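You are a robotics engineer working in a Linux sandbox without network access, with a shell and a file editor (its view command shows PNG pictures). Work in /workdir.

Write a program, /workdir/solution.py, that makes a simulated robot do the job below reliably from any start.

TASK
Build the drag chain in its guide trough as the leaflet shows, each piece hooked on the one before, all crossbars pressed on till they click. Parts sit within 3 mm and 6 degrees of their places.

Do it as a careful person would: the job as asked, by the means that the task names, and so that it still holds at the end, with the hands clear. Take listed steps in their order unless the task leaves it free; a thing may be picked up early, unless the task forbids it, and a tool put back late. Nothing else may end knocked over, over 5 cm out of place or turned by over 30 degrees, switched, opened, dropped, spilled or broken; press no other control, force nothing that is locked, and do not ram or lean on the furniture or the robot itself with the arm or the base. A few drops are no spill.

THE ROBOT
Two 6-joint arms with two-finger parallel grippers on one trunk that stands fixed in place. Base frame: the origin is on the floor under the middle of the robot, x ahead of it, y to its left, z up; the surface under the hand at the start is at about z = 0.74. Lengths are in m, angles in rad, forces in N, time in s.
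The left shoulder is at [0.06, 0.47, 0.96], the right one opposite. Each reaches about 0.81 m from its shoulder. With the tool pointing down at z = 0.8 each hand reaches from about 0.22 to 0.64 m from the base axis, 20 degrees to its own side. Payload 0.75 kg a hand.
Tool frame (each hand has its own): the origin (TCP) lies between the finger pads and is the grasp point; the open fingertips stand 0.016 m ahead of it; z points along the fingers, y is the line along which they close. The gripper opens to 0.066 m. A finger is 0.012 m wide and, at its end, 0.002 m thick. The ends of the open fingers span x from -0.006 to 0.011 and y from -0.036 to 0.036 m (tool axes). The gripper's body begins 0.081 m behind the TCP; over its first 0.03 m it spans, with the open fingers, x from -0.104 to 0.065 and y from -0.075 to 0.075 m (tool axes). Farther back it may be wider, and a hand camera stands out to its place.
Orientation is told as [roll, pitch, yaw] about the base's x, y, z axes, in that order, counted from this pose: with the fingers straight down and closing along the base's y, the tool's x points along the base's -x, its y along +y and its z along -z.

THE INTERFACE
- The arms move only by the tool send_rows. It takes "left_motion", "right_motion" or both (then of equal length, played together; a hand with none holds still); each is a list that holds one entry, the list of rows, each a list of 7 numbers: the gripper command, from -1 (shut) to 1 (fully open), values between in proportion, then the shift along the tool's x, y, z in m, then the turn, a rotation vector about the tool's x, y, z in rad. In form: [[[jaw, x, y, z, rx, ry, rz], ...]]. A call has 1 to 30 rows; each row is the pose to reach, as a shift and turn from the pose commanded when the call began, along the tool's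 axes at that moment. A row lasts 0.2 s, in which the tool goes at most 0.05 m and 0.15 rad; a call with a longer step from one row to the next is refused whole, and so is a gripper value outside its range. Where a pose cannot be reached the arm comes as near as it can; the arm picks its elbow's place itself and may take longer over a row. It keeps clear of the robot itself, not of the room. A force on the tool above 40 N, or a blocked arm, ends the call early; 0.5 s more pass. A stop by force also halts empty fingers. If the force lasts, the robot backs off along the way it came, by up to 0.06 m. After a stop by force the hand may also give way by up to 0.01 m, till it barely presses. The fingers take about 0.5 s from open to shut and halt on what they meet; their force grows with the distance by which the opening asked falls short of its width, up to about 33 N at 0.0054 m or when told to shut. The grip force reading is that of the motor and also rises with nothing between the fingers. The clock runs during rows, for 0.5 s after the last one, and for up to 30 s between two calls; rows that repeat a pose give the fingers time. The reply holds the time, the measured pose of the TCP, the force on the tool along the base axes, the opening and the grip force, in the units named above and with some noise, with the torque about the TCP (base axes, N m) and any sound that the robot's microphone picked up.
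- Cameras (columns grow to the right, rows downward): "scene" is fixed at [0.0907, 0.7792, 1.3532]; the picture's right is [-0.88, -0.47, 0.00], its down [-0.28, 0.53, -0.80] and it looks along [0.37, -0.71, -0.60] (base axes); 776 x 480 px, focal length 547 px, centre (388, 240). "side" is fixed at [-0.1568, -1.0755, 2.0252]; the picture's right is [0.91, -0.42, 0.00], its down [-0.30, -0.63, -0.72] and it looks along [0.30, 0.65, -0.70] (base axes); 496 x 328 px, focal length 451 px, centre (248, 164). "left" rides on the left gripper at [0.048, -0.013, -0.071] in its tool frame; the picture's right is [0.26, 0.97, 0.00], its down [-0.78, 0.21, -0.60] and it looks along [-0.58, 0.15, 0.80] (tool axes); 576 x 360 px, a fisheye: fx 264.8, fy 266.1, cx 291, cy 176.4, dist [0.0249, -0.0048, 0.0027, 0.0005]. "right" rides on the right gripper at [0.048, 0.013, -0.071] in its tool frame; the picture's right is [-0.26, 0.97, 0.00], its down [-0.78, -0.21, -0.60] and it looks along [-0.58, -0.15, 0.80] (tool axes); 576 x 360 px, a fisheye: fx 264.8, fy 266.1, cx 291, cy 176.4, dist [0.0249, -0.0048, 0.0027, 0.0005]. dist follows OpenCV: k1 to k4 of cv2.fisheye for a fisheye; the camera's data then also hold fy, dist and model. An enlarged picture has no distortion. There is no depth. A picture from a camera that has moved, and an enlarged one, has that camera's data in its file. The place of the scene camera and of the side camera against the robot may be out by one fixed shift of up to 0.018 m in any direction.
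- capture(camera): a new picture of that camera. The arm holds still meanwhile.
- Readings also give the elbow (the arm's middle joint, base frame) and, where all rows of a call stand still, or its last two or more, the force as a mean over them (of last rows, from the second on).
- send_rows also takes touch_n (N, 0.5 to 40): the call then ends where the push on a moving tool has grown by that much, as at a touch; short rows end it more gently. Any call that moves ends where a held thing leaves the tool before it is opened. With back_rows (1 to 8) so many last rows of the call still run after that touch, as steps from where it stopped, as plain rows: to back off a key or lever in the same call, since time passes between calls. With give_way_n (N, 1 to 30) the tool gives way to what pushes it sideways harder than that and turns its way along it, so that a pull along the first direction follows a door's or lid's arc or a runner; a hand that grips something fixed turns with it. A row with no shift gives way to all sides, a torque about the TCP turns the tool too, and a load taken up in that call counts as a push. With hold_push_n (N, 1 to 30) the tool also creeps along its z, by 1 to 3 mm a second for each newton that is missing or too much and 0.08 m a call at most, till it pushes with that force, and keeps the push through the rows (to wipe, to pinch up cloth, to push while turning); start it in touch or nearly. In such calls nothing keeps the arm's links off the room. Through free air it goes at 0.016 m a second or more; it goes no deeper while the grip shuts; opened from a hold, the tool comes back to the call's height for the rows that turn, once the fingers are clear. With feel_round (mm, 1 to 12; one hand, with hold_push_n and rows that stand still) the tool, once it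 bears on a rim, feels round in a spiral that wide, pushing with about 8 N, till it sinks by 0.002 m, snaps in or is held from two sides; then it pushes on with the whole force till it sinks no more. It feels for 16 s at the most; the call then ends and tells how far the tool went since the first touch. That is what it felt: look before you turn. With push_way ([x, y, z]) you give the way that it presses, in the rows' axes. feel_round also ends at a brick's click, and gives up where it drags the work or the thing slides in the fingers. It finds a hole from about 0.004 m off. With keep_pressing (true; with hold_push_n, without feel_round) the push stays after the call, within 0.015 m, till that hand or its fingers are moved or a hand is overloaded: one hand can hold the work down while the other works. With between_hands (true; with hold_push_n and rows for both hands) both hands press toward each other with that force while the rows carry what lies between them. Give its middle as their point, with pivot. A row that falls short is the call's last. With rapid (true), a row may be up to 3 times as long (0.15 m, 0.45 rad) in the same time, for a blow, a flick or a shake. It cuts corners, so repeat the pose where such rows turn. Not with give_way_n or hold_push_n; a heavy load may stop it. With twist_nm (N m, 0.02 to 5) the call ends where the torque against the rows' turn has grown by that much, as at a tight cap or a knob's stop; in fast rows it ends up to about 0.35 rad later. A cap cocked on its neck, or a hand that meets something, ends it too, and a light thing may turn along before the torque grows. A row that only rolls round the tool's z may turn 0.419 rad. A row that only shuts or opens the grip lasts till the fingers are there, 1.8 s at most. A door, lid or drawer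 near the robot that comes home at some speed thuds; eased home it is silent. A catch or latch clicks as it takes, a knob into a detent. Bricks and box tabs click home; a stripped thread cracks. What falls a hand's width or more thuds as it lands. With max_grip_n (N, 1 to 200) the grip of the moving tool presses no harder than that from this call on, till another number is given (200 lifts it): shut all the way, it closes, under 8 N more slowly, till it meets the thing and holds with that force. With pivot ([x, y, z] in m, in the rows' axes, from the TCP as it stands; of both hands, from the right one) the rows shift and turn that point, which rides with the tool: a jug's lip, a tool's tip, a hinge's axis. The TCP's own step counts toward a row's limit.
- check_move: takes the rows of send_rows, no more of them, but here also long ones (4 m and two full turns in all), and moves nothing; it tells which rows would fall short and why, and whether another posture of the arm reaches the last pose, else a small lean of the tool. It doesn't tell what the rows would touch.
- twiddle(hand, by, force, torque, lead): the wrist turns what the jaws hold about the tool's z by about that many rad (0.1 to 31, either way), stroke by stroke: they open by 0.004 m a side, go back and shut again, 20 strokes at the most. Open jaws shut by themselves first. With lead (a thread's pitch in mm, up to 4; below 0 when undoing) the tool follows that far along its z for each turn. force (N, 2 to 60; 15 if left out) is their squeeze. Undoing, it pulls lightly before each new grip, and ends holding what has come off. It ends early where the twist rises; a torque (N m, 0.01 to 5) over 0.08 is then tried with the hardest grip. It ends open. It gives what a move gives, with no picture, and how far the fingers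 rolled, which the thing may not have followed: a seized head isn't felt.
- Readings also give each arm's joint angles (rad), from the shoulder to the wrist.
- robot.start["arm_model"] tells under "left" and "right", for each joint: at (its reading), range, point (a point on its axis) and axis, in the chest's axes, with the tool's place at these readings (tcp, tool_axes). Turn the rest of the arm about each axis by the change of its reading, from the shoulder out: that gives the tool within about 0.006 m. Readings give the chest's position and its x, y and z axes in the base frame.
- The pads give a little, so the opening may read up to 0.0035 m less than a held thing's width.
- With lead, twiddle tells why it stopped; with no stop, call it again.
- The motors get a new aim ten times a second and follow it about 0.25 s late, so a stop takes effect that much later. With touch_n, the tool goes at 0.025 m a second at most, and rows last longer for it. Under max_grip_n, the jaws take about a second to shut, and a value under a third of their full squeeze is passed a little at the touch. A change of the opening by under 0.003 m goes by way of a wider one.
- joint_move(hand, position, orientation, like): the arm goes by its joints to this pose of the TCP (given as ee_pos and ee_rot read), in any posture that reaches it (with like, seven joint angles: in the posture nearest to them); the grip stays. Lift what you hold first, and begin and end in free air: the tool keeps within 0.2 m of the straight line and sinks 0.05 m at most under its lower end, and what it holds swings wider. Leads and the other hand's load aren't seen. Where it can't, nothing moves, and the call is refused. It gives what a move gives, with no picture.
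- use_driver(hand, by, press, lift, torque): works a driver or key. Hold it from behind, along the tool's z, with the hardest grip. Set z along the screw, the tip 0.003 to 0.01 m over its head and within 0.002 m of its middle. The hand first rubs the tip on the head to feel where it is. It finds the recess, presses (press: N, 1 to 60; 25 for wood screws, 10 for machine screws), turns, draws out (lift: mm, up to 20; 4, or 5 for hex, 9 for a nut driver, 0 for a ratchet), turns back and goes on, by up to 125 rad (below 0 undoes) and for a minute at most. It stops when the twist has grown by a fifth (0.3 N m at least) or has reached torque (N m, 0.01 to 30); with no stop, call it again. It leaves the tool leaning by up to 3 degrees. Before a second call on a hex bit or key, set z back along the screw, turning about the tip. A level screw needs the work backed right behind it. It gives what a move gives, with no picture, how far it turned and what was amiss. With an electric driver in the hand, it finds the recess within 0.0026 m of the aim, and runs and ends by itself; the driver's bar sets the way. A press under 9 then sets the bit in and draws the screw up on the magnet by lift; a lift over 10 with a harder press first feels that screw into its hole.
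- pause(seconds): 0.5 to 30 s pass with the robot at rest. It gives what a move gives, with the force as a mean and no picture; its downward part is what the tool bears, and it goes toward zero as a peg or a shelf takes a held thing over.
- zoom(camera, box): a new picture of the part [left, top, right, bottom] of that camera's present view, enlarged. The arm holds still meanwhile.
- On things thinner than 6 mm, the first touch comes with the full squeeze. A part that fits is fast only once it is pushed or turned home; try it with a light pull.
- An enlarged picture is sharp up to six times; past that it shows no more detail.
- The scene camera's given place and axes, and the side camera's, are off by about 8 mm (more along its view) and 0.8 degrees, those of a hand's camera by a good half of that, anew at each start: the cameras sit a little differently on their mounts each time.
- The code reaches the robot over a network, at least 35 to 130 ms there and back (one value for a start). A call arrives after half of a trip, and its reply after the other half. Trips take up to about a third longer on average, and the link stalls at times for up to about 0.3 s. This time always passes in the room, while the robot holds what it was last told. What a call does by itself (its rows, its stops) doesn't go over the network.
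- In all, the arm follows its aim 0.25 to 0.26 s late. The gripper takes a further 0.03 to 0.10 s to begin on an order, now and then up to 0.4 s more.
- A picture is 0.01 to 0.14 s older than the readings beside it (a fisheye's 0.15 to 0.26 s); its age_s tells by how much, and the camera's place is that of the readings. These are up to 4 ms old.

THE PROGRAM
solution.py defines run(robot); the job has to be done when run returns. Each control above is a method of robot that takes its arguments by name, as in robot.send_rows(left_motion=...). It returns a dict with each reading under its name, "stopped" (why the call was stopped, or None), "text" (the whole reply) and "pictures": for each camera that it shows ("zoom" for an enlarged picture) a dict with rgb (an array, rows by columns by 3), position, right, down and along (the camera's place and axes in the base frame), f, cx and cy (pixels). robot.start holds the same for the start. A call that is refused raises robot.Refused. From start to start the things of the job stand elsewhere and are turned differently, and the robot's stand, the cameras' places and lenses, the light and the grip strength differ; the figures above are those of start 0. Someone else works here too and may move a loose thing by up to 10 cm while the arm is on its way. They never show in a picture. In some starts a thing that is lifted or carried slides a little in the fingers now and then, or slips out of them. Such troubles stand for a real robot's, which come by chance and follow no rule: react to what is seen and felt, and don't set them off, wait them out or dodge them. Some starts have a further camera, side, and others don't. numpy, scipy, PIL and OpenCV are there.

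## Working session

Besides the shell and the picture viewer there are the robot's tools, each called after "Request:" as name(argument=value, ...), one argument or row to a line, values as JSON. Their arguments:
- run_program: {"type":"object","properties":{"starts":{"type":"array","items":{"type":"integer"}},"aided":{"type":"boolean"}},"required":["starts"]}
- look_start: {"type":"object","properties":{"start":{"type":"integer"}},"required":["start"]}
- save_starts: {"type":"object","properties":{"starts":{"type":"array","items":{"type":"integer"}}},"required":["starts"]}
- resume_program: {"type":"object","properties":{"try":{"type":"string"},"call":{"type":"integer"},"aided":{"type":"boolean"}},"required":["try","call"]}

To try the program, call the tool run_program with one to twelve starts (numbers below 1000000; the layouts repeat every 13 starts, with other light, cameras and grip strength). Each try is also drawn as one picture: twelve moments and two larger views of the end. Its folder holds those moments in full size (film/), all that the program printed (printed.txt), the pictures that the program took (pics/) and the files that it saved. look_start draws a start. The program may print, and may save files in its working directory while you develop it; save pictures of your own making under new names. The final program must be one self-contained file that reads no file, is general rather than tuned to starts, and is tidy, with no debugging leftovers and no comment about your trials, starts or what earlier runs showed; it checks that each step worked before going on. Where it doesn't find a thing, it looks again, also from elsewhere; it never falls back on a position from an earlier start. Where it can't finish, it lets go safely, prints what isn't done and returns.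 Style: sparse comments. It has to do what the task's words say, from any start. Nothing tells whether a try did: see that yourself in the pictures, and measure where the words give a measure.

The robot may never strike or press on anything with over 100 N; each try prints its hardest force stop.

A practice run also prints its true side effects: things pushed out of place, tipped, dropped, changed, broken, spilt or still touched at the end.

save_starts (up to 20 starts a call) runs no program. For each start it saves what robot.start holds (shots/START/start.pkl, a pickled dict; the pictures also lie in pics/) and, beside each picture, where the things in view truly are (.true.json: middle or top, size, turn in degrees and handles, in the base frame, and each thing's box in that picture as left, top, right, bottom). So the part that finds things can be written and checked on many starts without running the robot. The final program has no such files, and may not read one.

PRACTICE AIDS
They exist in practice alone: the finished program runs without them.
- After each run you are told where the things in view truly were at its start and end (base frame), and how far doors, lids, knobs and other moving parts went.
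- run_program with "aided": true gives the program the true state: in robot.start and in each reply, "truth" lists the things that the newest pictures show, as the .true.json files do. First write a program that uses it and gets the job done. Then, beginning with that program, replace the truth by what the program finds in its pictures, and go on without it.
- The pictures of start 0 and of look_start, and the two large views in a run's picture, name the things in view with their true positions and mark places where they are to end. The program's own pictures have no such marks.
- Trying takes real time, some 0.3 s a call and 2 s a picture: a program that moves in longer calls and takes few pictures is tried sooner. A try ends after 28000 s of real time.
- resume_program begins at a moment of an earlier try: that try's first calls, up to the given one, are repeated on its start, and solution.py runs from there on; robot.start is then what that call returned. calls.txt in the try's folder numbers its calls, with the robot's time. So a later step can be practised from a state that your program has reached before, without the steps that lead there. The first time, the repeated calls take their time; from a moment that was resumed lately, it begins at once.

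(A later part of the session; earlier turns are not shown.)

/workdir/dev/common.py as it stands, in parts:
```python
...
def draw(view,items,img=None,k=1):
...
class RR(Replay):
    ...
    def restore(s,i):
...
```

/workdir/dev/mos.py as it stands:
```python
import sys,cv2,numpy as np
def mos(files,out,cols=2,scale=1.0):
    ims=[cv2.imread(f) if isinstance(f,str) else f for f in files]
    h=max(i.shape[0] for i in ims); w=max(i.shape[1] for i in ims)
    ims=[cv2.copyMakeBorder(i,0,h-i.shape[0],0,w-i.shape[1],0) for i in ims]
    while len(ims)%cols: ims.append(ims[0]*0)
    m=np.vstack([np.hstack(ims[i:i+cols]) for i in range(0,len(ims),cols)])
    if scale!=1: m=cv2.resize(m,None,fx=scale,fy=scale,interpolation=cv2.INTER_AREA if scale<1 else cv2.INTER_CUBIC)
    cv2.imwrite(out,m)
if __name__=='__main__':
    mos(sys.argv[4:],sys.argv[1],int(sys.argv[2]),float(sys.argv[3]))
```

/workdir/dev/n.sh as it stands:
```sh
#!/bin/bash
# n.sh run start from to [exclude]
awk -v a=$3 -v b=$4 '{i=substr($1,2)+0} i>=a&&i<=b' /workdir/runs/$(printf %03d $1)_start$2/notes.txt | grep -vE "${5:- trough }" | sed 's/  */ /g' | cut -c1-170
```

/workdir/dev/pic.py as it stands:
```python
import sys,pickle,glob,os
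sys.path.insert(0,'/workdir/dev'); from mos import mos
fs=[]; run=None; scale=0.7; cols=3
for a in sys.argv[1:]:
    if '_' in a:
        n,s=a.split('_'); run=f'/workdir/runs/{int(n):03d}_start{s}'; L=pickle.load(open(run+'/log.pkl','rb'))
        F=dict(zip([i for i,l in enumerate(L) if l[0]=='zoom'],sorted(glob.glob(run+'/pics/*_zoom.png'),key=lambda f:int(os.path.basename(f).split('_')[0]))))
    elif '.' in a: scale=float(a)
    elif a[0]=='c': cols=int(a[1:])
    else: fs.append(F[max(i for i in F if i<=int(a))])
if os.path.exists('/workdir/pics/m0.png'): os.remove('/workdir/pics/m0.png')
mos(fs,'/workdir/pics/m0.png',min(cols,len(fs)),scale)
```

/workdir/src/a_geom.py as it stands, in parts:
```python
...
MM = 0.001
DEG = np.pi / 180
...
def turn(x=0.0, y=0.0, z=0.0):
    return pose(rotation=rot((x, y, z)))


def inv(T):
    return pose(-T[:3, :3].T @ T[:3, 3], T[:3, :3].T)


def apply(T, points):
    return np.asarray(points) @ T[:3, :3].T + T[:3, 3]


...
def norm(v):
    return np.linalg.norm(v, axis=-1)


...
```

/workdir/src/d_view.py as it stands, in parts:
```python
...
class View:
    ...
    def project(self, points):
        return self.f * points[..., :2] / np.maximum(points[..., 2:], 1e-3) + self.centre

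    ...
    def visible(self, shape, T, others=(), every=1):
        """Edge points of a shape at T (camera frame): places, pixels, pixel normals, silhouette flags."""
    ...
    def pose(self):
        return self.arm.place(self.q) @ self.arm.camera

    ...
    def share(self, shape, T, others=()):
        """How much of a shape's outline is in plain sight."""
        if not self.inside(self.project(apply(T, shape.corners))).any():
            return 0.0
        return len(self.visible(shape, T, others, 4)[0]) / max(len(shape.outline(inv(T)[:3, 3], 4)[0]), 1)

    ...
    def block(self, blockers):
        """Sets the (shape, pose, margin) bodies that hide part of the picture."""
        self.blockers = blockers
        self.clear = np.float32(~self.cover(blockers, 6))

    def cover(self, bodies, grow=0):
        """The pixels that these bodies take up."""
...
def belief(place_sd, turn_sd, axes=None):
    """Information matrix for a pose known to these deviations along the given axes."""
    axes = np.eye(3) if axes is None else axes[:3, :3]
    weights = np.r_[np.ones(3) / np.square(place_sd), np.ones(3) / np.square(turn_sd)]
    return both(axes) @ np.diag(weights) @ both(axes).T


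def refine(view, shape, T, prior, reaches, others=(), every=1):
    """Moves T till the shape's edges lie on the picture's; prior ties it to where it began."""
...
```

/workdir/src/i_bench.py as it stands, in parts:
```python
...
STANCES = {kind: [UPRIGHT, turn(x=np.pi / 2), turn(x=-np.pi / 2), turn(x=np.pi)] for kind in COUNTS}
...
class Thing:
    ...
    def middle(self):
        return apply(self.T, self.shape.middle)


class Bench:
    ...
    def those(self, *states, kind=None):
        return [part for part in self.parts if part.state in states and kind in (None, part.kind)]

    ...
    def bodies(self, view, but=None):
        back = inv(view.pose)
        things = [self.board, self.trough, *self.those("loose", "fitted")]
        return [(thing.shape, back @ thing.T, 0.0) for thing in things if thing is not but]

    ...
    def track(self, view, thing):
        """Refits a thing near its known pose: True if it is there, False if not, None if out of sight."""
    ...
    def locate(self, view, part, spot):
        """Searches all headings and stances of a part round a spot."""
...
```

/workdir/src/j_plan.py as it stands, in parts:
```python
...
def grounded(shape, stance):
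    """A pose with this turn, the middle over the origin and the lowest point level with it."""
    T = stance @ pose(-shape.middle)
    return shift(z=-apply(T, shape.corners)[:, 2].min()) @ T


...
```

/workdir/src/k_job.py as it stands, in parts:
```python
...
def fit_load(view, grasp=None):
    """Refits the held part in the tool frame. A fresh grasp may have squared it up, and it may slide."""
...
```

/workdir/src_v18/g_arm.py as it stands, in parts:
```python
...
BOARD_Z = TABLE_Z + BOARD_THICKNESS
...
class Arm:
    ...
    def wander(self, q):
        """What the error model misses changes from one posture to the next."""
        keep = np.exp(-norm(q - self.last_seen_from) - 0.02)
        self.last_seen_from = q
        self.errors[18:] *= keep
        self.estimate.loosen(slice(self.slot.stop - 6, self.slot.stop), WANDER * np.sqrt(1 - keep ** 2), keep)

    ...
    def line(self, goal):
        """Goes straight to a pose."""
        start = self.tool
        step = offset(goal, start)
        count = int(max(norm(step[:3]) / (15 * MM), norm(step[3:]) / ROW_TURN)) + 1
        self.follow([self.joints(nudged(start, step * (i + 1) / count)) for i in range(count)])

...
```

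Request:
run_program(
  starts=[131,133,142,145],
  aided=true,
)

```text
start 131: the program ran to its end; ended at 2251 s after 1420 calls; force stops 0; side effects: none; picture: runs/020_start131/film.png
truly, at the start (base frame, m): blue anchor bracket middle [0.606, 0.098, 0.767], turned 9.0 degrees; orange end bracket middle [0.582, -0.055, 0.767], turned -92.0 degrees; loose chain link middle [0.338, 0.403, 0.767], turned -14.0 degrees; loose chain link middle [0.47, 0.329, 0.767], turned 14.0 degrees; loose chain link middle [0.617, 0.383, 0.767], turned -113.0 degrees; loose chain link middle [0.371, -0.219, 0.767], turned 143.0 degrees; loose chain link middle [0.559, -0.388, 0.762], turned 64.0 degrees; loose chain link middle [0.627, -0.268, 0.767], turned 164.0 degrees; white crossbar middle [0.383, 0.257, 0.76], turned 11.0 degrees; white crossbar middle [0.369, 0.193, 0.76], turned 59.0 degrees; white crossbar middle [0.559, 0.225, 0.76], turned -65.0 degrees; white crossbar middle [0.397, 0.11, 0.76], turned 61.0 degrees; white crossbar middle [0.625, -0.139, 0.755], turned -89.0 degrees; white crossbar middle [0.404, -0.132, 0.76], turned -54.0 degrees; guide trough middle [0.482, 0.035, 0.76], turned -90.0 degrees; chain kit board middle [0.47, 0.035, 0.745], turned -90.0 degrees
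truly, at the end (base frame, m): blue anchor bracket middle [0.482, 0.21, 0.773], turned -90.0 degrees; orange end bracket middle [0.481, -0.142, 0.773], turned -90.0 degrees; loose chain link middle [0.481, 0.108, 0.773], turned -90.0 degrees; loose chain link middle [0.481, 0.158, 0.773], turned -90.0 degrees; loose chain link middle [0.481, 0.058, 0.773], turned -90.0 degrees; loose chain link middle [0.482, -0.042, 0.773], turned -90.0 degrees; loose chain link middle [0.482, 0.008, 0.773], turned -90.0 degrees; loose chain link middle [0.481, -0.092, 0.773], turned -90.0 degrees; white crossbar middle [0.481, 0.108, 0.782], turned -90.0 degrees; white crossbar middle [0.481, 0.158, 0.782], turned -90.0 degrees; white crossbar middle [0.481, 0.058, 0.782], turned -90.0 degrees; white crossbar middle [0.482, -0.042, 0.782], turned 90.0 degrees; white crossbar middle [0.482, 0.008, 0.782], turned -90.0 degrees; white crossbar middle [0.478, -0.08, 0.783], turned -28.0 degrees; green wiping cloth middle [0.458, 0.618, 0.759], its own corners [[0.433, 0.687, 0.741], [0.37, 0.607, 0.759], [0.408, 0.58, 0.759], [0.521, 0.7, 0.741]], 28% lying open; short black tube middle [0.589, -0.58, 0.802], turned -90.0 degrees
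Not done: crossbar 6 is not in its place; 1 of the crossbars did not click

start 133: the program ran to its end; ended at 1803 s after 692 calls; force stops 0; side effects: none; picture: runs/020_start133/film.png
truly, at the start (base frame, m): blue anchor bracket middle [0.611, 0.091, 0.767], turned 99.0 degrees; orange end bracket middle [0.61, -0.13, 0.767], turned -18.0 degrees; loose chain link middle [0.345, 0.31, 0.767], turned 153.0 degrees; loose chain link middle [0.387, 0.439, 0.764], turned -142.0 degrees; loose chain link middle [0.586, 0.376, 0.767], turned 79.0 degrees; loose chain link middle [0.427, -0.287, 0.767], turned 168.0 degrees; loose chain link middle [0.669, -0.238, 0.757], turned 115.0 degrees; loose chain link middle [0.593, -0.37, 0.764], turned 107.0 degrees; white crossbar middle [0.327, -0.025, 0.76], turned -137.0 degrees; white crossbar middle [0.593, 0.296, 0.76], turned -57.0 degrees; white crossbar middle [0.563, 0.161, 0.76], turned -98.0 degrees; white crossbar middle [0.378, 0.05, 0.76], turned -71.0 degrees; white crossbar middle [0.302, 0.057, 0.75], turned 172.0 degrees; white crossbar middle [0.329, -0.207, 0.76], turned 170.0 degrees; chain kit board middle [0.47, 0.035, 0.745], turned -90.0 degrees; guide trough middle [0.482, 0.035, 0.76], turned -90.0 degrees
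truly, at the end (base frame, m): blue anchor bracket middle [0.483, 0.209, 0.773], turned -90.0 degrees; orange end bracket middle [0.61, -0.13, 0.767], turned -18.0 degrees; loose chain link middle [0.483, 0.107, 0.773], turned -90.0 degrees; loose chain link middle [0.483, 0.057, 0.773], turned -90.0 degrees; loose chain link middle [0.483, 0.157, 0.773], turned -90.0 degrees; loose chain link middle [0.483, 0.007, 0.773], turned -90.0 degrees; loose chain link middle [0.483, -0.043, 0.773], turned -90.0 degrees; loose chain link middle [0.388, 0.056, 0.778], turned -85.0 degrees; white crossbar middle [0.327, -0.025, 0.76], turned -137.0 degrees; white crossbar middle [0.593, 0.296, 0.76], turned -57.0 degrees; white crossbar middle [0.563, 0.161, 0.76], turned -98.0 degrees; white crossbar middle [0.374, 0.05, 0.761], turned -65.0 degrees; white crossbar middle [0.302, 0.057, 0.75], turned 172.0 degrees; white crossbar middle [0.329, -0.207, 0.76], turned 170.0 degrees; guide trough middle [0.482, 0.035, 0.76], turned -90.0 degrees; chain kit board middle [0.47, 0.035, 0.745], turned -90.0 degrees
CRASH

start 142: the program ran to its end; ended at 1801 s after 1117 calls; force stops 0; side effects: none; picture: runs/020_start142/film.png
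truly, at the start (base frame, m): blue anchor bracket middle [0.58, -0.151, 0.767], turned 7.0 degrees; orange end bracket middle [0.606, -0.237, 0.767], turned -170.0 degrees; loose chain link middle [0.586, 0.099, 0.767], turned 87.0 degrees; loose chain link middle [0.483, 0.304, 0.767], turned 86.0 degrees; loose chain link middle [0.66, 0.254, 0.76], turned -58.0 degrees; loose chain link middle [0.435, -0.417, 0.767], turned -128.0 degrees; loose chain link middle [0.368, -0.271, 0.767], turned 134.0 degrees; loose chain link middle [0.639, -0.448, 0.764], turned 165.0 degrees; white crossbar middle [0.35, 0.301, 0.76], turned -179.0 degrees; white crossbar middle [0.391, 0.163, 0.76], turned -173.0 degrees; white crossbar middle [0.293, 0.114, 0.75], turned -174.0 degrees; white crossbar middle [0.384, -0.003, 0.76], turned 101.0 degrees; white crossbar middle [0.329, -0.136, 0.76], turned -132.0 degrees; white crossbar middle [0.314, -0.187, 0.755], turned -102.0 degrees; guide trough middle [0.482, -0.065, 0.76], turned -90.0 degrees; chain kit board middle [0.47, -0.065, 0.745], turned -90.0 degrees
truly, at the end (base frame, m): blue anchor bracket middle [0.481, 0.108, 0.773], turned -90.0 degrees; orange end bracket middle [0.481, -0.243, 0.773], turned -91.0 degrees; loose chain link middle [0.481, -0.143, 0.773], turned -90.0 degrees; loose chain link middle [0.481, 0.056, 0.773], turned -90.0 degrees; loose chain link middle [0.481, -0.094, 0.773], turned -90.0 degrees; loose chain link middle [0.481, -0.193, 0.773], turned -91.0 degrees; loose chain link middle [0.481, -0.044, 0.773], turned -90.0 degrees; loose chain link middle [0.481, 0.006, 0.773], turned -90.0 degrees; white crossbar middle [0.481, 0.006, 0.782], turned 90.0 degrees; white crossbar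 middle [0.481, 0.056, 0.782], turned 90.0 degrees; white crossbar middle [0.481, -0.094, 0.782], turned 89.0 degrees; white crossbar middle [0.481, -0.143, 0.782], turned -91.0 degrees; white crossbar middle [0.481, -0.044, 0.782], turned 90.0 degrees; white crossbar middle [0.481, -0.193, 0.782], turned 89.0 degrees; green wiping cloth middle [0.458, 0.518, 0.759], its own corners [[0.433, 0.587, 0.741], [0.37, 0.507, 0.759], [0.408, 0.48, 0.759], [0.521, 0.6, 0.741]], 28% lying open; short black tube middle [0.589, -0.68, 0.802], turned -90.0 degrees
The chain is built and every crossbar has clicked.

start 145: the program ran to its end; ended at 1450 s after 729 calls; force stops 0; side effects: dc link4 is still touched; picture: runs/020_start145/film.png
truly, at the start (base frame, m): blue anchor bracket middle [0.632, 0.199, 0.765], turned 84.0 degrees; orange end bracket middle [0.601, -0.042, 0.767], turned -149.0 degrees; loose chain link middle [0.371, 0.479, 0.767], turned 113.0 degrees; loose chain link middle [0.477, 0.45, 0.767], turned -178.0 degrees; loose chain link middle [0.681, 0.377, 0.757], turned 144.0 degrees; loose chain link middle [0.649, -0.205, 0.762], turned -35.0 degrees; loose chain link middle [0.474, -0.2, 0.767], turned -156.0 degrees; loose chain link middle [0.578, -0.327, 0.763], turned 78.0 degrees; white crossbar middle [0.367, -0.11, 0.76], turned 146.0 degrees; white crossbar middle [0.307, 0.073, 0.75], turned 176.0 degrees; white crossbar middle [0.336, 0.302, 0.76], turned 40.0 degrees; white crossbar middle [0.365, 0.173, 0.76], turned -162.0 degrees; white crossbar middle [0.42, -0.076, 0.76], turned 163.0 degrees; white crossbar middle [0.351, -0.172, 0.76], turned 80.0 degrees; guide trough middle [0.482, 0.085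, 0.76], turned -90.0 degrees; chain kit board middle [0.47, 0.085, 0.745], turned -90.0 degrees
truly, at the end (base frame, m): blue anchor bracket middle [0.482, 0.259, 0.773], turned -90.0 degrees; orange end bracket middle [0.601, -0.042, 0.767], turned -149.0 degrees; loose chain link middle [0.481, 0.158, 0.773], turned -90.0 degrees; loose chain link middle [0.481, 0.208, 0.773], turned -90.0 degrees; loose chain link middle [0.378, 0.088, 0.767], turned -150.0 degrees; loose chain link middle [0.649, -0.205, 0.762], turned -35.0 degrees; loose chain link middle [0.507, 0.034, 0.772], turned 101.0 degrees; loose chain link middle [0.481, 0.109, 0.773], turned -90.0 degrees; white crossbar middle [0.367, -0.11, 0.76], turned 146.0 degrees; white crossbar middle [0.307, 0.073, 0.75], turned 176.0 degrees; white crossbar middle [0.336, 0.302, 0.76], turned 40.0 degrees; white crossbar middle [0.365, 0.173, 0.76], turned -162.0 degrees; white crossbar middle [0.42, -0.076, 0.76], turned 163.0 degrees; white crossbar middle [0.351, -0.172, 0.76], turned 80.0 degrees; guide trough middle [0.482, 0.085, 0.76], turned -90.0 degrees; chain kit board middle [0.47, 0.085, 0.745], turned -90.0 degrees
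CRASH
```

```bash
cd /workdir; for s in 131 133 142 145; do echo == $s; grep -E "TESTDROP|TRUE|refit|Error|END" runs/020_start$s/notes.txt | sed 's/  */ /g' | cut -c1-75; done; python3 dev/odd.py 20
```

```text
== 131
[33] refit anchor loose 0.76 [603.3 97.9 769.6] [-0.2 -3.6 -1.3 -0.7 1.2 -0
[110] TESTDROP link [459.7 80.3 840.0]
[113] TRUE loose chain link [470.0 79.0 778.0] -104.0 10
[113] TRUE loose chain link [559.0 -388.0 762.0] 64.0 10
[156] refit link lost 0.67 [466.7 81.5 778.0] [4.2 0.8 -61.7 -0.3 9.2 11.2]
[239] TESTDROP link [488.0 32.3 841.0]
[243] TRUE loose chain link [494.0 1.0 785.0] -140.0 31
[287] refit link lost 0.75 [491.0 3.5 786.3] [9.4 -23.3 -52.3 25.5 -17.2 -2
[403] TESTDROP link [499.6 -74.8 844.8]
[406] TRUE loose chain link [523.0 -88.0 779.0] -78.0 29
[450] refit link lost 0.64 [519.5 -86.1 779.3] [11.6 -11.4 -63.3 -1.5 29.3 
[552] TESTDROP end [453.9 -147.3 843.2]
[555] TRUE orange end bracket [464.0 -149.0 782.0] -39.0 9
[595] refit end lost 0.68 [460.1 -147.8 783.2] [3.7 0.5 -59.8 4.5 7.7 13.0]
[685] TESTDROP bar [443.7 177.9 852.1]
[688] TRUE white crossbar [559.0 225.0 760.0] -65.0 0
[688] TRUE white crossbar [404.0 -132.0 760.0] -54.0 0
[779] TESTDROP bar [451.8 -4.4 850.4]
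[892] refit bar loose 0.67 [378.7 -42.8 758.6] [3.0 -3.6 -2.4 -9.0 0.3 -0.0
[924] refit bar fitted 0.85 [477.4 7.9 782.8] [0.3 -3.2 -0.3 0.4 -0.3 0.4]
[929] refit bar loose 0.6 [379.6 17.0 751.6] [-2.7 -1.8 -8.6 -3.4 6.6 -1.9]
[972] refit bar loose 0.66 [348.0 -3.8 755.3] [-1.6 3.5 -4.6 11.5 5.4 -0.7]
[1420] END cpu 153
== 133
[130] TESTDROP link [459.7 134.0 842.4]
[133] TRUE loose chain link [471.0 110.0 778.0] -67.0 10
[133] TRUE loose chain link [427.0 -287.0 767.0] 168.0 0
[172] refit link lost 0.7 [467.1 114.3 778.1] [4.3 -20.2 -64.0 -2.6 10.3 -8
[271] TESTDROP link [456.7 52.1 842.3]
[275] TRUE loose chain link [427.0 -287.0 767.0] 168.0 0
[511] refit link lost 0.56 [480.9 -47.8 802.4] [22.2 -92.0 -37.9 -2.1 38.8 
[542] refit bar loose 0.81 [561.7 163.8 761.3] [5.4 -5.1 0.5 -13.6 -12.4 1.
[664] refit link lost 0.56 [481.1 -16.8 796.8] [-15.4 425.0 12.3 -82.6 -65.
[671] refit link lost 0.56 [477.7 83.4 789.6] [0.7 95.1 31.0 -152.0 3.9 11.
 if _n[1]>3: raise KeyError('stuck')
KeyError: 'stuck'
[692] END cpu 606
== 142
[130] TESTDROP link [495.4 9.5 845.2]
[134] TRUE loose chain link [435.0 -417.0 767.0] -128.0 0
[134] TRUE loose chain link [491.0 -4.0 778.0] -108.0 10
[183] refit link lost 0.67 [487.9 -6.2 778.2] [-4.8 -15.8 -66.8 1.7 -9.2 -2
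[266] TESTDROP link [442.6 -49.0 838.0]
[426] TESTDROP link [465.3 -212.1 843.5]
[429] TRUE loose chain link [473.0 -208.0 777.0] -61.0 9
[468] refit link lost 0.64 [468.8 -209.6 778.5] [0.9 1.9 -64.8 -2.3 8.7 -5.
[539] TESTDROP end [461.6 -267.7 845.6]
[542] TRUE orange end bracket [462.0 -269.0 780.0] -17.0 8
[567] refit link fitted 0.68 [477.9 54.9 774.0] [-2.4 -0.1 0.4 0.1 -0.1 0.3
[581] refit end lost 0.64 [458.4 -270.8 780.5] [-6.0 -3.1 -64.9 1.3 9.4 18.
[664] TESTDROP bar [510.6 -23.8 849.1]
[755] refit bar fitted 0.6 [477.7 61.1 783.5] [-0.9 6.5 0.3 0.8 -0.4 1.0]
[761] refit link fitted 0.57 [477.4 10.2 773.1] [-0.3 4.9 -0.7 -0.1 0.2 0.3
[793] refit bar loose 0.81 [372.7 -4.6 763.1] [-7.6 -0.8 1.6 -0.9 -0.8 8.3]
[795] refit bar fitted 0.85 [477.6 14.9 783.1] [-0.2 6.0 1.6 -2.2 0.2 -0.2]
[834] refit link fitted 0.69 [477.6 -84.6 773.6] [0.4 6.5 -0.5 0.1 -0.6 -0.
[862] refit bar fitted 0.66 [476.7 8.3 784.5] [-1.0 -4.3 0.8 0.2 0.6 0.4]
[862] refit link fitted 0.67 [477.2 -91.2 774.5] [-0.3 -3.1 0.4 -0.1 0.1 -0
[882] refit bar fitted 0.73 [476.2 -46.1 784.3] [-1.3 -5.1 2.8 0.4 0.6 0.3]
[884] refit bar fitted 0.64 [476.4 3.6 783.7] [-0.3 -5.1 -0.9 -1.6 -1.2 -0.
[884] refit bar fitted 0.66 [477.6 54.0 783.3] [-0.3 -4.3 -0.1 2.0 -0.4 0.0
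[894] TESTDROP bar [511.8 -52.2 852.4]
[897] TRUE white crossbar [554.0 -85.0 757.0] 67.0 90
[899] refit bar fitted 0.59 [477.8 3.9 783.6] [3.1 0.5 -1.0 0.6 0.8 0.0]
[903] refit link fitted 0.57 [476.5 -96.3 774.2] [-0.8 -4.3 -0.1 -0.1 -0.1 
[956] refit bar loose 0.59 [360.2 -258.5 752.4] [-1.4 2.0 -6.4 6.4 1.0 1.6]
[1117] END cpu 141
== 145
[33] refit end loose 0.76 [601.8 -45.3 770.1] [0.1 -4.1 1.0 -0.9 0.2 -0.1]
[33] refit bar loose 0.84 [337.0 303.2 760.0] [-6.2 -9.4 4.6 -14.3 20.8 0.9
[56] refit bar loose 0.74 [308.2 73.1 753.7] [-0.1 0.6 -2.5 -0.5 4.8 0.7]
[123] TESTDROP link [503.4 139.3 841.3]
[126] TRUE loose chain link [498.0 132.0 778.0] -107.0 11
[126] TRUE loose chain link [474.0 -200.0 767.0] -156.0 0
[166] refit link lost 0.73 [498.0 131.5 779.1] [-2.0 -8.2 -61.9 0.7 -11.3 -
[303] TESTDROP link [496.3 118.9 843.6]
[306] TRUE loose chain link [491.0 100.0 802.0] -35.0 59
[352] refit link lost 0.57 [478.1 139.5 788.8] [-19.6 19.1 -54.6 -6.7 2.1 -
[437] refit link lost 0.57 [470.4 217.4 809.8] [-25.1 80.2 40.7 127.0 36.6 
[517] refit link lost 0.73 [500.0 26.4 771.0] [47.0 -194.4 -34.4 21.8 87.6 
[671] refit link loose 0.81 [504.3 29.8 772.8] [3.0 3.9 0.7 0.3 0.1 2.6]
[727] refit link loose 0.65 [507.2 33.6 771.3] [2.0 3.4 -1.5 0.5 0.2 2.1]
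 if _n[1]>3: raise KeyError('stuck')
KeyError: 'stuck'
[729] END cpu 290
131 moves30 0.91 0.94 0.5 33:refit 37:LOST-anchor 33anchor:FAILED 110:TESTDROP SEARCH*16 156:RUMMAGE 156:refit 98link:FAILED 239:TESTDROP SEARCH*16 287:RUMMAGE 287:refit 223link:FAILED 389:stirs4x1 403:TESTDROP SEARCH*16 450:RUMMAGE 450:refit 389link:FAILED 455:LOST-bar 457:LOST-bar 476:SEARCH 495:LOST-end 514:stirs3x1 552:TESTDROP SEARCH*16 595:RUMMAGE 595:refit 538end:FAILED 602:LOST-bar 631:SEARCH 685:TESTDROP 688:SEARCH 671bar:FAILED 779:TESTDROP 782:SEARCH 762bar:FAILED 784bar:FAILED 892:refit 898:load0.41 921:SEARCH 924:refit 924:SEARCH 929:refit 926bar:FAILED 942:slid(-2,0,-7°) 946:slid(3,-7,-7°) 966:SEARCH 952bar:FAILED 972:refit 985:load0.41 1014:PRESS 1036:PRESS 1039:doubt-bar1 1059:PRESS 1085:PRESS 1108:PRESS 1128:PRESS 1156:doubt-bar2 1158:doubt-bar3 S-0.8 1158:PRESS 1163:doubt-bar4 1177:PRESS 1181:doubt-bar5 1201:PRESS 1229:PRESS 1252:PRESS 1273:PRESS 1291:PRESS 1295:doubt-bar6 1307:PRE
133 moves13 0.87 0.91 0.63 130:TESTDROP SEARCH*16 172:RUMMAGE 172:refit 271:TESTDROP 275:SEARCH 277:LOST-bar SEARCH*15 316:RUMMAGE 318:RUMMAGE 321:RUMMAGE 324:RUMMAGE 327:RUMMAGE 330:RUMMAGE 333:RUMMAGE 336:RUMMAGE 338:RUMMAGE 341:RUMMAGE 344:RUMMAGE 347:RUMMAGE 350:RUMMAGE 353:RUMMAGE 258link:FAILED SEARCH*18 506:RUMMAGE 508:RUMMAGE 511:RUMMAGE 511:refit 513:LOST-link 516:RUMMAGE 519:RUMMAGE 522:RUMMAGE 525:RUMMAGE 528:RUMMAGE 530:RUMMAGE 533:RUMMAGE 536:RUMMAGE 539:RUMMAGE 542:refit 542:RUMMAGE 545:RUMMAGE SEARCH*18 593:RUMMAGE 595:RUMMAGE 598:RUMMAGE 601:RUMMAGE 604:RUMMAGE 607:RUMMAGE 610:RUMMAGE 614:LOST-link SEARCH*18 660:RUMMAGE 662:RUMMAGE 664:RUMMAGE 664:refit 666:LOST-link 668:RUMMAGE 671:RUMMAGE 671:refit 675:LOST-link 675:LOST-bar 675:RUMMAGE 677:RUMMAGE 680:RUMMAGE 683:RUMMAGE 686:RUMMAGE 689:RUMMAGE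 692:RUMMAGE 692:Traceback cpu606 610link:FAILED
142 moves32 0.87 0.91 0.59 130:TESTDROP SEARCH*16 183:RUMMAGE 183:refit 266:TESTDROP 269:SEARCH 271:SEARCH 254link:FAILED 414:LOST-link 426:TESTDROP SEARCH*16 468:RUMMAGE 468:refit 539:TESTDROP SEARCH*11 567:refit SEARCH*5 581:RUMMAGE 581:refit 526end:FAILED 664:TESTDROP 667:SEARCH 649bar:FAILED 706:PRESS 712:doubt-bar1 732:PRESS 755:doubt-bar2 755:refit 757:doubt-bar3 759:doubt-bar4 759:SEARCH 761:refit 793:doubt-bar1 793:doubt-bar1 793:doubt-link1 793:doubt-link1 793:LOST-bar 793:refit 795:refit 795:doubt-bar2 800:doubt-bar3 808:doubt-bar4 834:doubt-link1 834:refit 862:refit 862:refit 882:refit 882:stirs0x2 884:refit 884:refit 894:TESTDROP 897:SEARCH 899:refit 882bar:FAILED 903:refit 912:slid(6,2,6°) 956:refit 968:slid(-9,8,-14°) 973:LOST-bar S1.4 cpu141
145 moves16 0.92 0.93 0.65 33:refit 33:refit 56:refit 123:TESTDROP SEARCH*16 166:RUMMAGE 166:refit 110link:FAILED 179:slid(7,8,14°) 303:TESTDROP SEARCH*4 314:doubt-link1 SEARCH*12 346:RUMMAGE 348:RUMMAGE 350:RUMMAGE 352:doubt-link1 352:RUMMAGE 352:refit 354:LOST-link 357:RUMMAGE 360:RUMMAGE 363:RUMMAGE 290link:FAILED SEARCH*4 396:doubt-link1 SEARCH*12 429:RUMMAGE 431:RUMMAGE 433:RUMMAGE 435:RUMMAGE 437:RUMMAGE 437:refit 439:LOST-link 442:RUMMAGE 444:RUMMAGE SEARCH*16 509:RUMMAGE 511:RUMMAGE 513:RUMMAGE 515:RUMMAGE 517:RUMMAGE 517:refit 585:stirs5x3 656:stirs5x3 671:refit 724:stirs5x3 727:refit 729:LOST-link 729:Traceback cpu290 724link:FAILED
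```

```bash
cd /workdir && dev/n.sh 20 142 664 707 "trough|hover|sink 0 .* [0-9][0-9]\.[0-9]\] \[" | cut -c1-100; echo; dev/n.sh 20 131 966 1014 "trough|hover|sink 0 .* [0-9][0-9]\.[0-9]\] \[" | cut -c1-100; python3 dev/pic.py 20_142 669 685 706 20_131 974 990 1014 0.55
```

```text
[664] TESTDROP bar [510.6 -23.8 849.1]
[667] SEARCH ['bar'] 0.51 -0.02
[669] found bar [565.4 -10.5 760.5] 0.67
[669] MOVE bar 2 right 13.0 [565.5 -10.5 760.4] [ 0 0 13] w13 f[0.0 0.0 90.0] p30 y0 r0
[677] at 0.5 [0.0 -0.6 0.1 0.2 -0.2 0.0]
[678] gap 0.0117 [-0.3 -0.1 0.7]
[680] load 0.58 [0.9 0.3 5.9 0.7 -0.1 1.0] 0.0117
[682] load 0.59 [-0.3 -0.3 3.4 -0.5 -0.1 0.2] 0.0117
[684] load 0.6 [-0.0 0.0 0.0 -0.2 -0.0 -0.1] 0.0117
[684] line 1 [-1.5 -1.8 -18.2 -0.1 0.6 0.0]
[693] sink 0 [-6.3 1.9 8.2] [-2.3 1.8 6.4] 0
[693] sweep
[693] sink 0 [-6.3 1.9 8.2] [-2.3 1.8 6.4] 0
[694] sink 0 [-5.9 1.4 8.2] [-3.5 2.6 5.8] 0
[695] sink 0 [-3.6 -0.0 7.9] [-4.8 4.3 4.9] 0
[696] sink 0 [-2.2 -0.7 7.5] [-2.7 2.3 5.7] 0
[697] sink 0 [-0.9 -1.1 7.3] [-3.3 2.7 6.0] 0
[698] sink 0 [3.4 -3.5 3.6] [-3.0 2.4 0.1] 0
[698] right
[699] sink 0 [1.4 -2.9 1.1] [4.5 -4.0 7.6] 0
[700] sink 0 [0.6 -1.4 1.1] [6.9 -5.2 10.5] 0
[701] sink 0 [-0.7 0.4 1.0] [10.4 -7.7 14.7] 0
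[703] load 0.64 [-0.0 -0.1 -0.5 0.4 0.0 -1.1] 0.0117
[703] firm bar [-0.0 -0.1 -0.5 0.4 0.0 -1.1]
[706] FITTED bar 2 [0.6 -2.5 -2.1 1.8 1.5 -1.0] [100.7 -3.4 12.9] 1
[706] PRESS 2 1

[966] SEARCH ['bar'] 0.35 -0.01
[968] found bar [348.2 -6.2 760.5] 0.73
[968] MOVE bar 6 right 2.1 [348.2 -6.2 760.5] [ 0 0 13] w13 f[0.0 0.0 90.0] p0 y0 r0
[972] refit bar loose 0.66 [348.0 -3.8 755.3] [-1.6 3.5 -4.6 11.5 5.4 -0.7]
[978] at 1.8 [-0.2 -2.2 0.0 5.1 4.8 -0.5]
[979] gap 0.0121 [0.7 1.1 3.6]
[981] slid? 0.5 0.54 [-2.6 0.3 1.5 0.5 -0.1 -0.2]
[981] load 0.5 [-2.4 0.3 1.1 0.6 0.2 -0.1] 0.0121
[983] slid? 0.47 0.5 [-2.3 0.5 -1.9 -0.6 -8.0 -1.4]
[983] load 0.47 [0.1 -0.0 -0.1 -0.1 -0.1 -0.1] 0.0121
[985] slid? 0.41 0.49 [-2.0 0.5 -1.5 -0.7 -6.9 -1.0]
[985] load 0.41 [1.3 0.1 -0.9 0.1 -0.2 0.3] 0.0121
[985] line 1 [2.4 0.9 -12.6 0.4 0.1 0.6]
[991] sink 1 [-5.0 2.5 11.7] [1.3 -1.4 2.5] 0
[992] sink 1 [-5.3 2.9 11.5] [1.9 0.1 6.2] 0
[993] sink 2 [-2.2 0.9 9.1] [0.0 0.7 0.5] 0
[994] sink 2 [-2.1 1.0 8.9] [2.1 -1.6 2.3] 0
[995] sink 2 [-3.1 1.7 8.5] [3.0 -1.9 6.6] 0
[995] sweep
[995] sink 2 [-3.1 1.7 8.5] [3.0 -1.9 6.6] 0
[996] sink 2 [-3.5 2.0 8.4] [-0.3 1.2 8.8] 0
[997] sink 2 [-3.1 1.5 8.4] [-3.2 4.1 8.3] 0
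[998] sink 2 [-2.4 0.3 7.7] [-4.0 5.2 6.2] 0
[999] sink 2 [-1.6 0.2 7.9] [-5.0 5.7 5.4] 0
[1000] sink 2 [0.5 -0.5 8.4] [-7.3 9.5 4.2] 0
[1001] sink 2 [0.7 -0.5 8.3] [-6.6 6.7 5.5] 0
[1002] sink 2 [1.0 -0.8 8.2] [-8.3 8.8 5.9] 0
[1003] sink 2 [1.4 -1.0 8.4] [-8.9 8.8 4.8] 0
[1004] sink 2 [1.8 -0.9 8.7] [-9.8 8.3 5.6] 0
[1005] right
[1006] sink 2 [2.4 -1.6 5.8] [-2.4 0.4 5.6] 0
[1007] sink 2 [1.5 -1.3 4.8] [-0.0 -3.0 8.8] 0
[1008] sink 2 [1.4 -1.1 4.6] [0.7 -2.8 12.2] 0
[1009] sink 2 [0.9 0.2 4.1] [4.2 -6.7 15.9] 0
[1011] slid? 0.51 0.59 [1.2 -0.2 -1.3 -0.1 6.2 1.1]
[1011] load 0.51 [2.1 0.0 -2.6 0.3 0.1 -0.4] 0.0122
[1011] firm bar [2.1 0.0 -2.6 0.3 0.1 -0.4]
[1014] FITTED bar 6 [0.1 -1.1 3.2 -0.8 0.2 0.1] [301.7 -1.2 18.2] 5
[1014] PRESS 6 5
```

View /workdir/pics/m0.png

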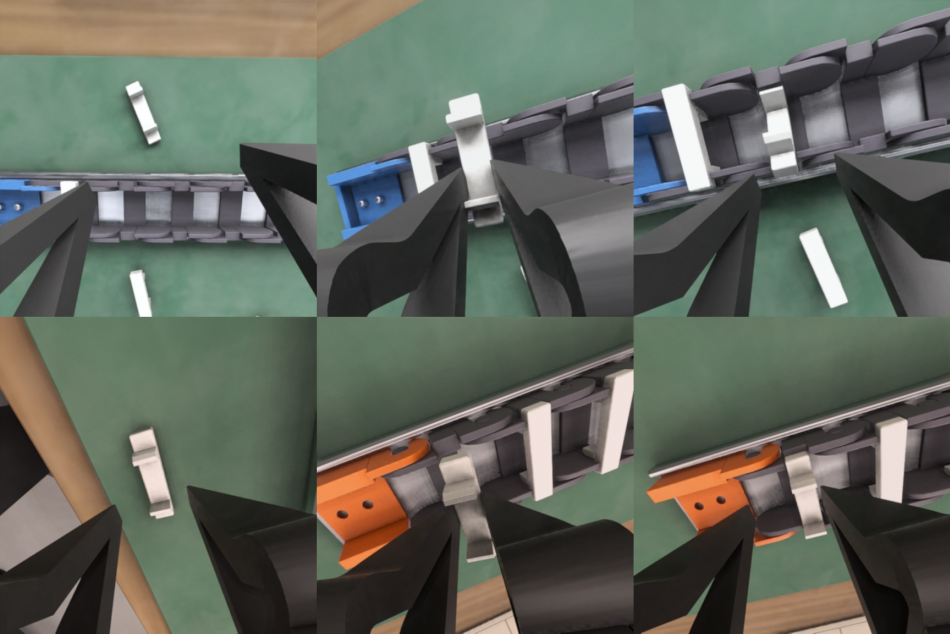

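```bash
cd /workdir && cat > dev/t_clut.py <<'E'
exec(open('/workdir/dev/common.py').read())
def clutter(v,shape,T,others=()):
    inside=v.cover([(shape,T)],-2)&(v.clear>0)
    if not hasattr(v,'ed'): v.ed=cv2.Canny(np.uint8(v.tone.clip(0,263)-8),ED,2*ED,L2gradient=True)>0
    _,px,n,rim=v.visible(shape,T)
    m=np.uint8(inside); half=.6*shape.spacing*MM*v.f/norm(T[:3,3])
    for p,t in zip(px,n[:,::-1]*(half,-half)): cv2.line(m,np.int32(p-t+.5),np.int32(p+t+.5),0,5)
    return (v.ed&(m>0)).sum()/(len(px)*half/.6+1)
def stances(a,c,xy):
    R=RR(a); j,v=R.restore(c); B=j.bench; v.arm.wander(v.q); B.track(v,B.board); B.track(v,B.trough)
    p=min(B.those('loose','lost',kind='bar'),key=lambda p:norm(p.middle[:2]-xy)); p.state='lost'; p.tumbled=True; out=[]
    full=list(STANCES['bar'])
    for st in full:
        STANCES['bar']=[st]; p.state='lost'; tr=B.track; B.track=lambda *a:0
        ok=B.locate(v,p,np.r_[xy,BOARD_Z+.0105]); B.track=tr
        out.append('%.2f/%.2f'%(p.merit,clutter(v,p.shape,inv(v.pose)@p.T)) if ok else '   --    ')
    STANCES['bar']=full; print(a,c,'d%.2f'%norm(p.middle-v.pose[:3,3]),*out)
if __name__=='__main__':
  for ED in (10,):
    for a,c,xy in [('20_142',669,(.565,-.0105)),('20_142',672,(.565,-.0105)),('20_142',674,(.565,-.0105)),('20_131',968,(.348,-.006)),('20_131',970,(.348,-.006)),('20_131',972,(.348,-.006)),('20_142',669,(.365,0)),('20_142',899,(.55,-.087)),('19_153',545,(.326,.383))]: stances(a,c,xy)
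    res={}
    for run in sorted(glob.glob('/workdir/runs/018_start*'))[::2]:
        R=RR(run)
        for c in sorted(R.snaps)[:110:2]:
            j,v=R.restore(c); B=j.bench
            if v.arm.held is not None: fit_load(v); b=v.blockers.pop(); v.block(v.blockers); res.setdefault('held'+v.arm.held.kind,[]).append(clutter(v,*b[:2])); continue
            v.arm.wander(v.q); B.track(v,B.board); B.track(v,B.trough)
            for p in B.those('loose'):
                if v.share(p.shape,inv(v.pose)@p.T,B.bodies(v,p))>.7 and B.track(v,p): res.setdefault(p.kind,[]).append(clutter(v,p.shape,inv(v.pose)@p.T))
    for k,r in res.items(): print(k,len(r),np.percentile(r,[50,80,95,100]))
E
python3 dev/t_clut.py
```

```text
20_142 669 d0.22 0.67/0.35    --     0.55/0.06
20_142 672 d0.15 0.54/0.86    --     0.51/0.15
20_142 674 d0.12 0.51/0.68    --     0.48/0.12
20_131 968 d0.22 0.73/0.75    --     0.64/0.08
20_131 970 d0.17 0.49/0.47    --     0.48/0.11
20_131 972 d0.13    --        --        --    
20_142 669 d0.26 0.64/0.00    --        --    
20_142 899 d0.23    --     0.55/0.00    --    
19_153 545 d0.16    --        --        --    
anchor 10 [0.69 0.83 0.94 0.99]
heldanchor 10 [0.77 0.95 1.04 1.09]
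link 54 [0.14 0.19 0.24 0.26]
heldlink 57 [0.19 0.23 0.3  0.33]
end 9 [0.49 0.52 0.69 0.79]
heldend 13 [0.69 0.98 1.14 1.14]
bar 111 [0.   0.02 0.07 0.23]
heldbar 73 [0.23 0.49 0.66 0.99]
```

```bash
cd /workdir && cat > /tmp/t.py <<'E'
exec(open('/workdir/dev/common.py').read())
ims=[]
for a,c,xy,k in [('20_142',674,(.565,-.0105),2),('20_131',970,(.348,-.006),2),('20_131',972,(.348,-.006),2),('20_142',903,(.55,-.087),1)]:
    R=RR(a); j,v=R.restore(c); B=j.bench; v.arm.wander(v.q); B.track(v,B.board); B.track(v,B.trough)
    p=min(B.those('loose','lost',kind='bar'),key=lambda p:norm(p.middle[:2]-xy)); sh=p.shape; back=inv(v.pose)
    yaw=np.arctan2(-p.T[0,1],p.T[1,1]); fits=[]
    for dx,dy,fl in product((-5,0,5),(-5,0,5),(0,np.pi)):
        T=pose(np.r_[p.middle[:2]+(dx*MM,dy*MM),BOARD_Z])@grounded(sh,turn(z=yaw+fl)@STANCES['bar'][k])
        fits.append(refine(v,sh,back@T,belief(5*MM,3*DEG),(16,8,4,3)))
    f=max(fits,key=lambda f:f.score); print(round(f.score,2),apply(v.pose@f.T,sh.middle)*1000)
    im=draw(v,[(sh,f.T)],k=3); cc=v.project(apply(f.T,sh.middle))*3; ims.append(cv2.getRectSubPix(im,(300,560),tuple(map(float,cc))))
cv2.imwrite('/workdir/pics/m0.png',np.hstack(ims))
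E
rm pics/m0.png; python3 /tmp/t.py
```

```text
0.66 [569.04  -9.36 763.53]
0.62 [349.43  -3.3  767.54]
0.59 [349.13  -3.21 766.11]
0.77 [549.42 -87.15 759.68]
```

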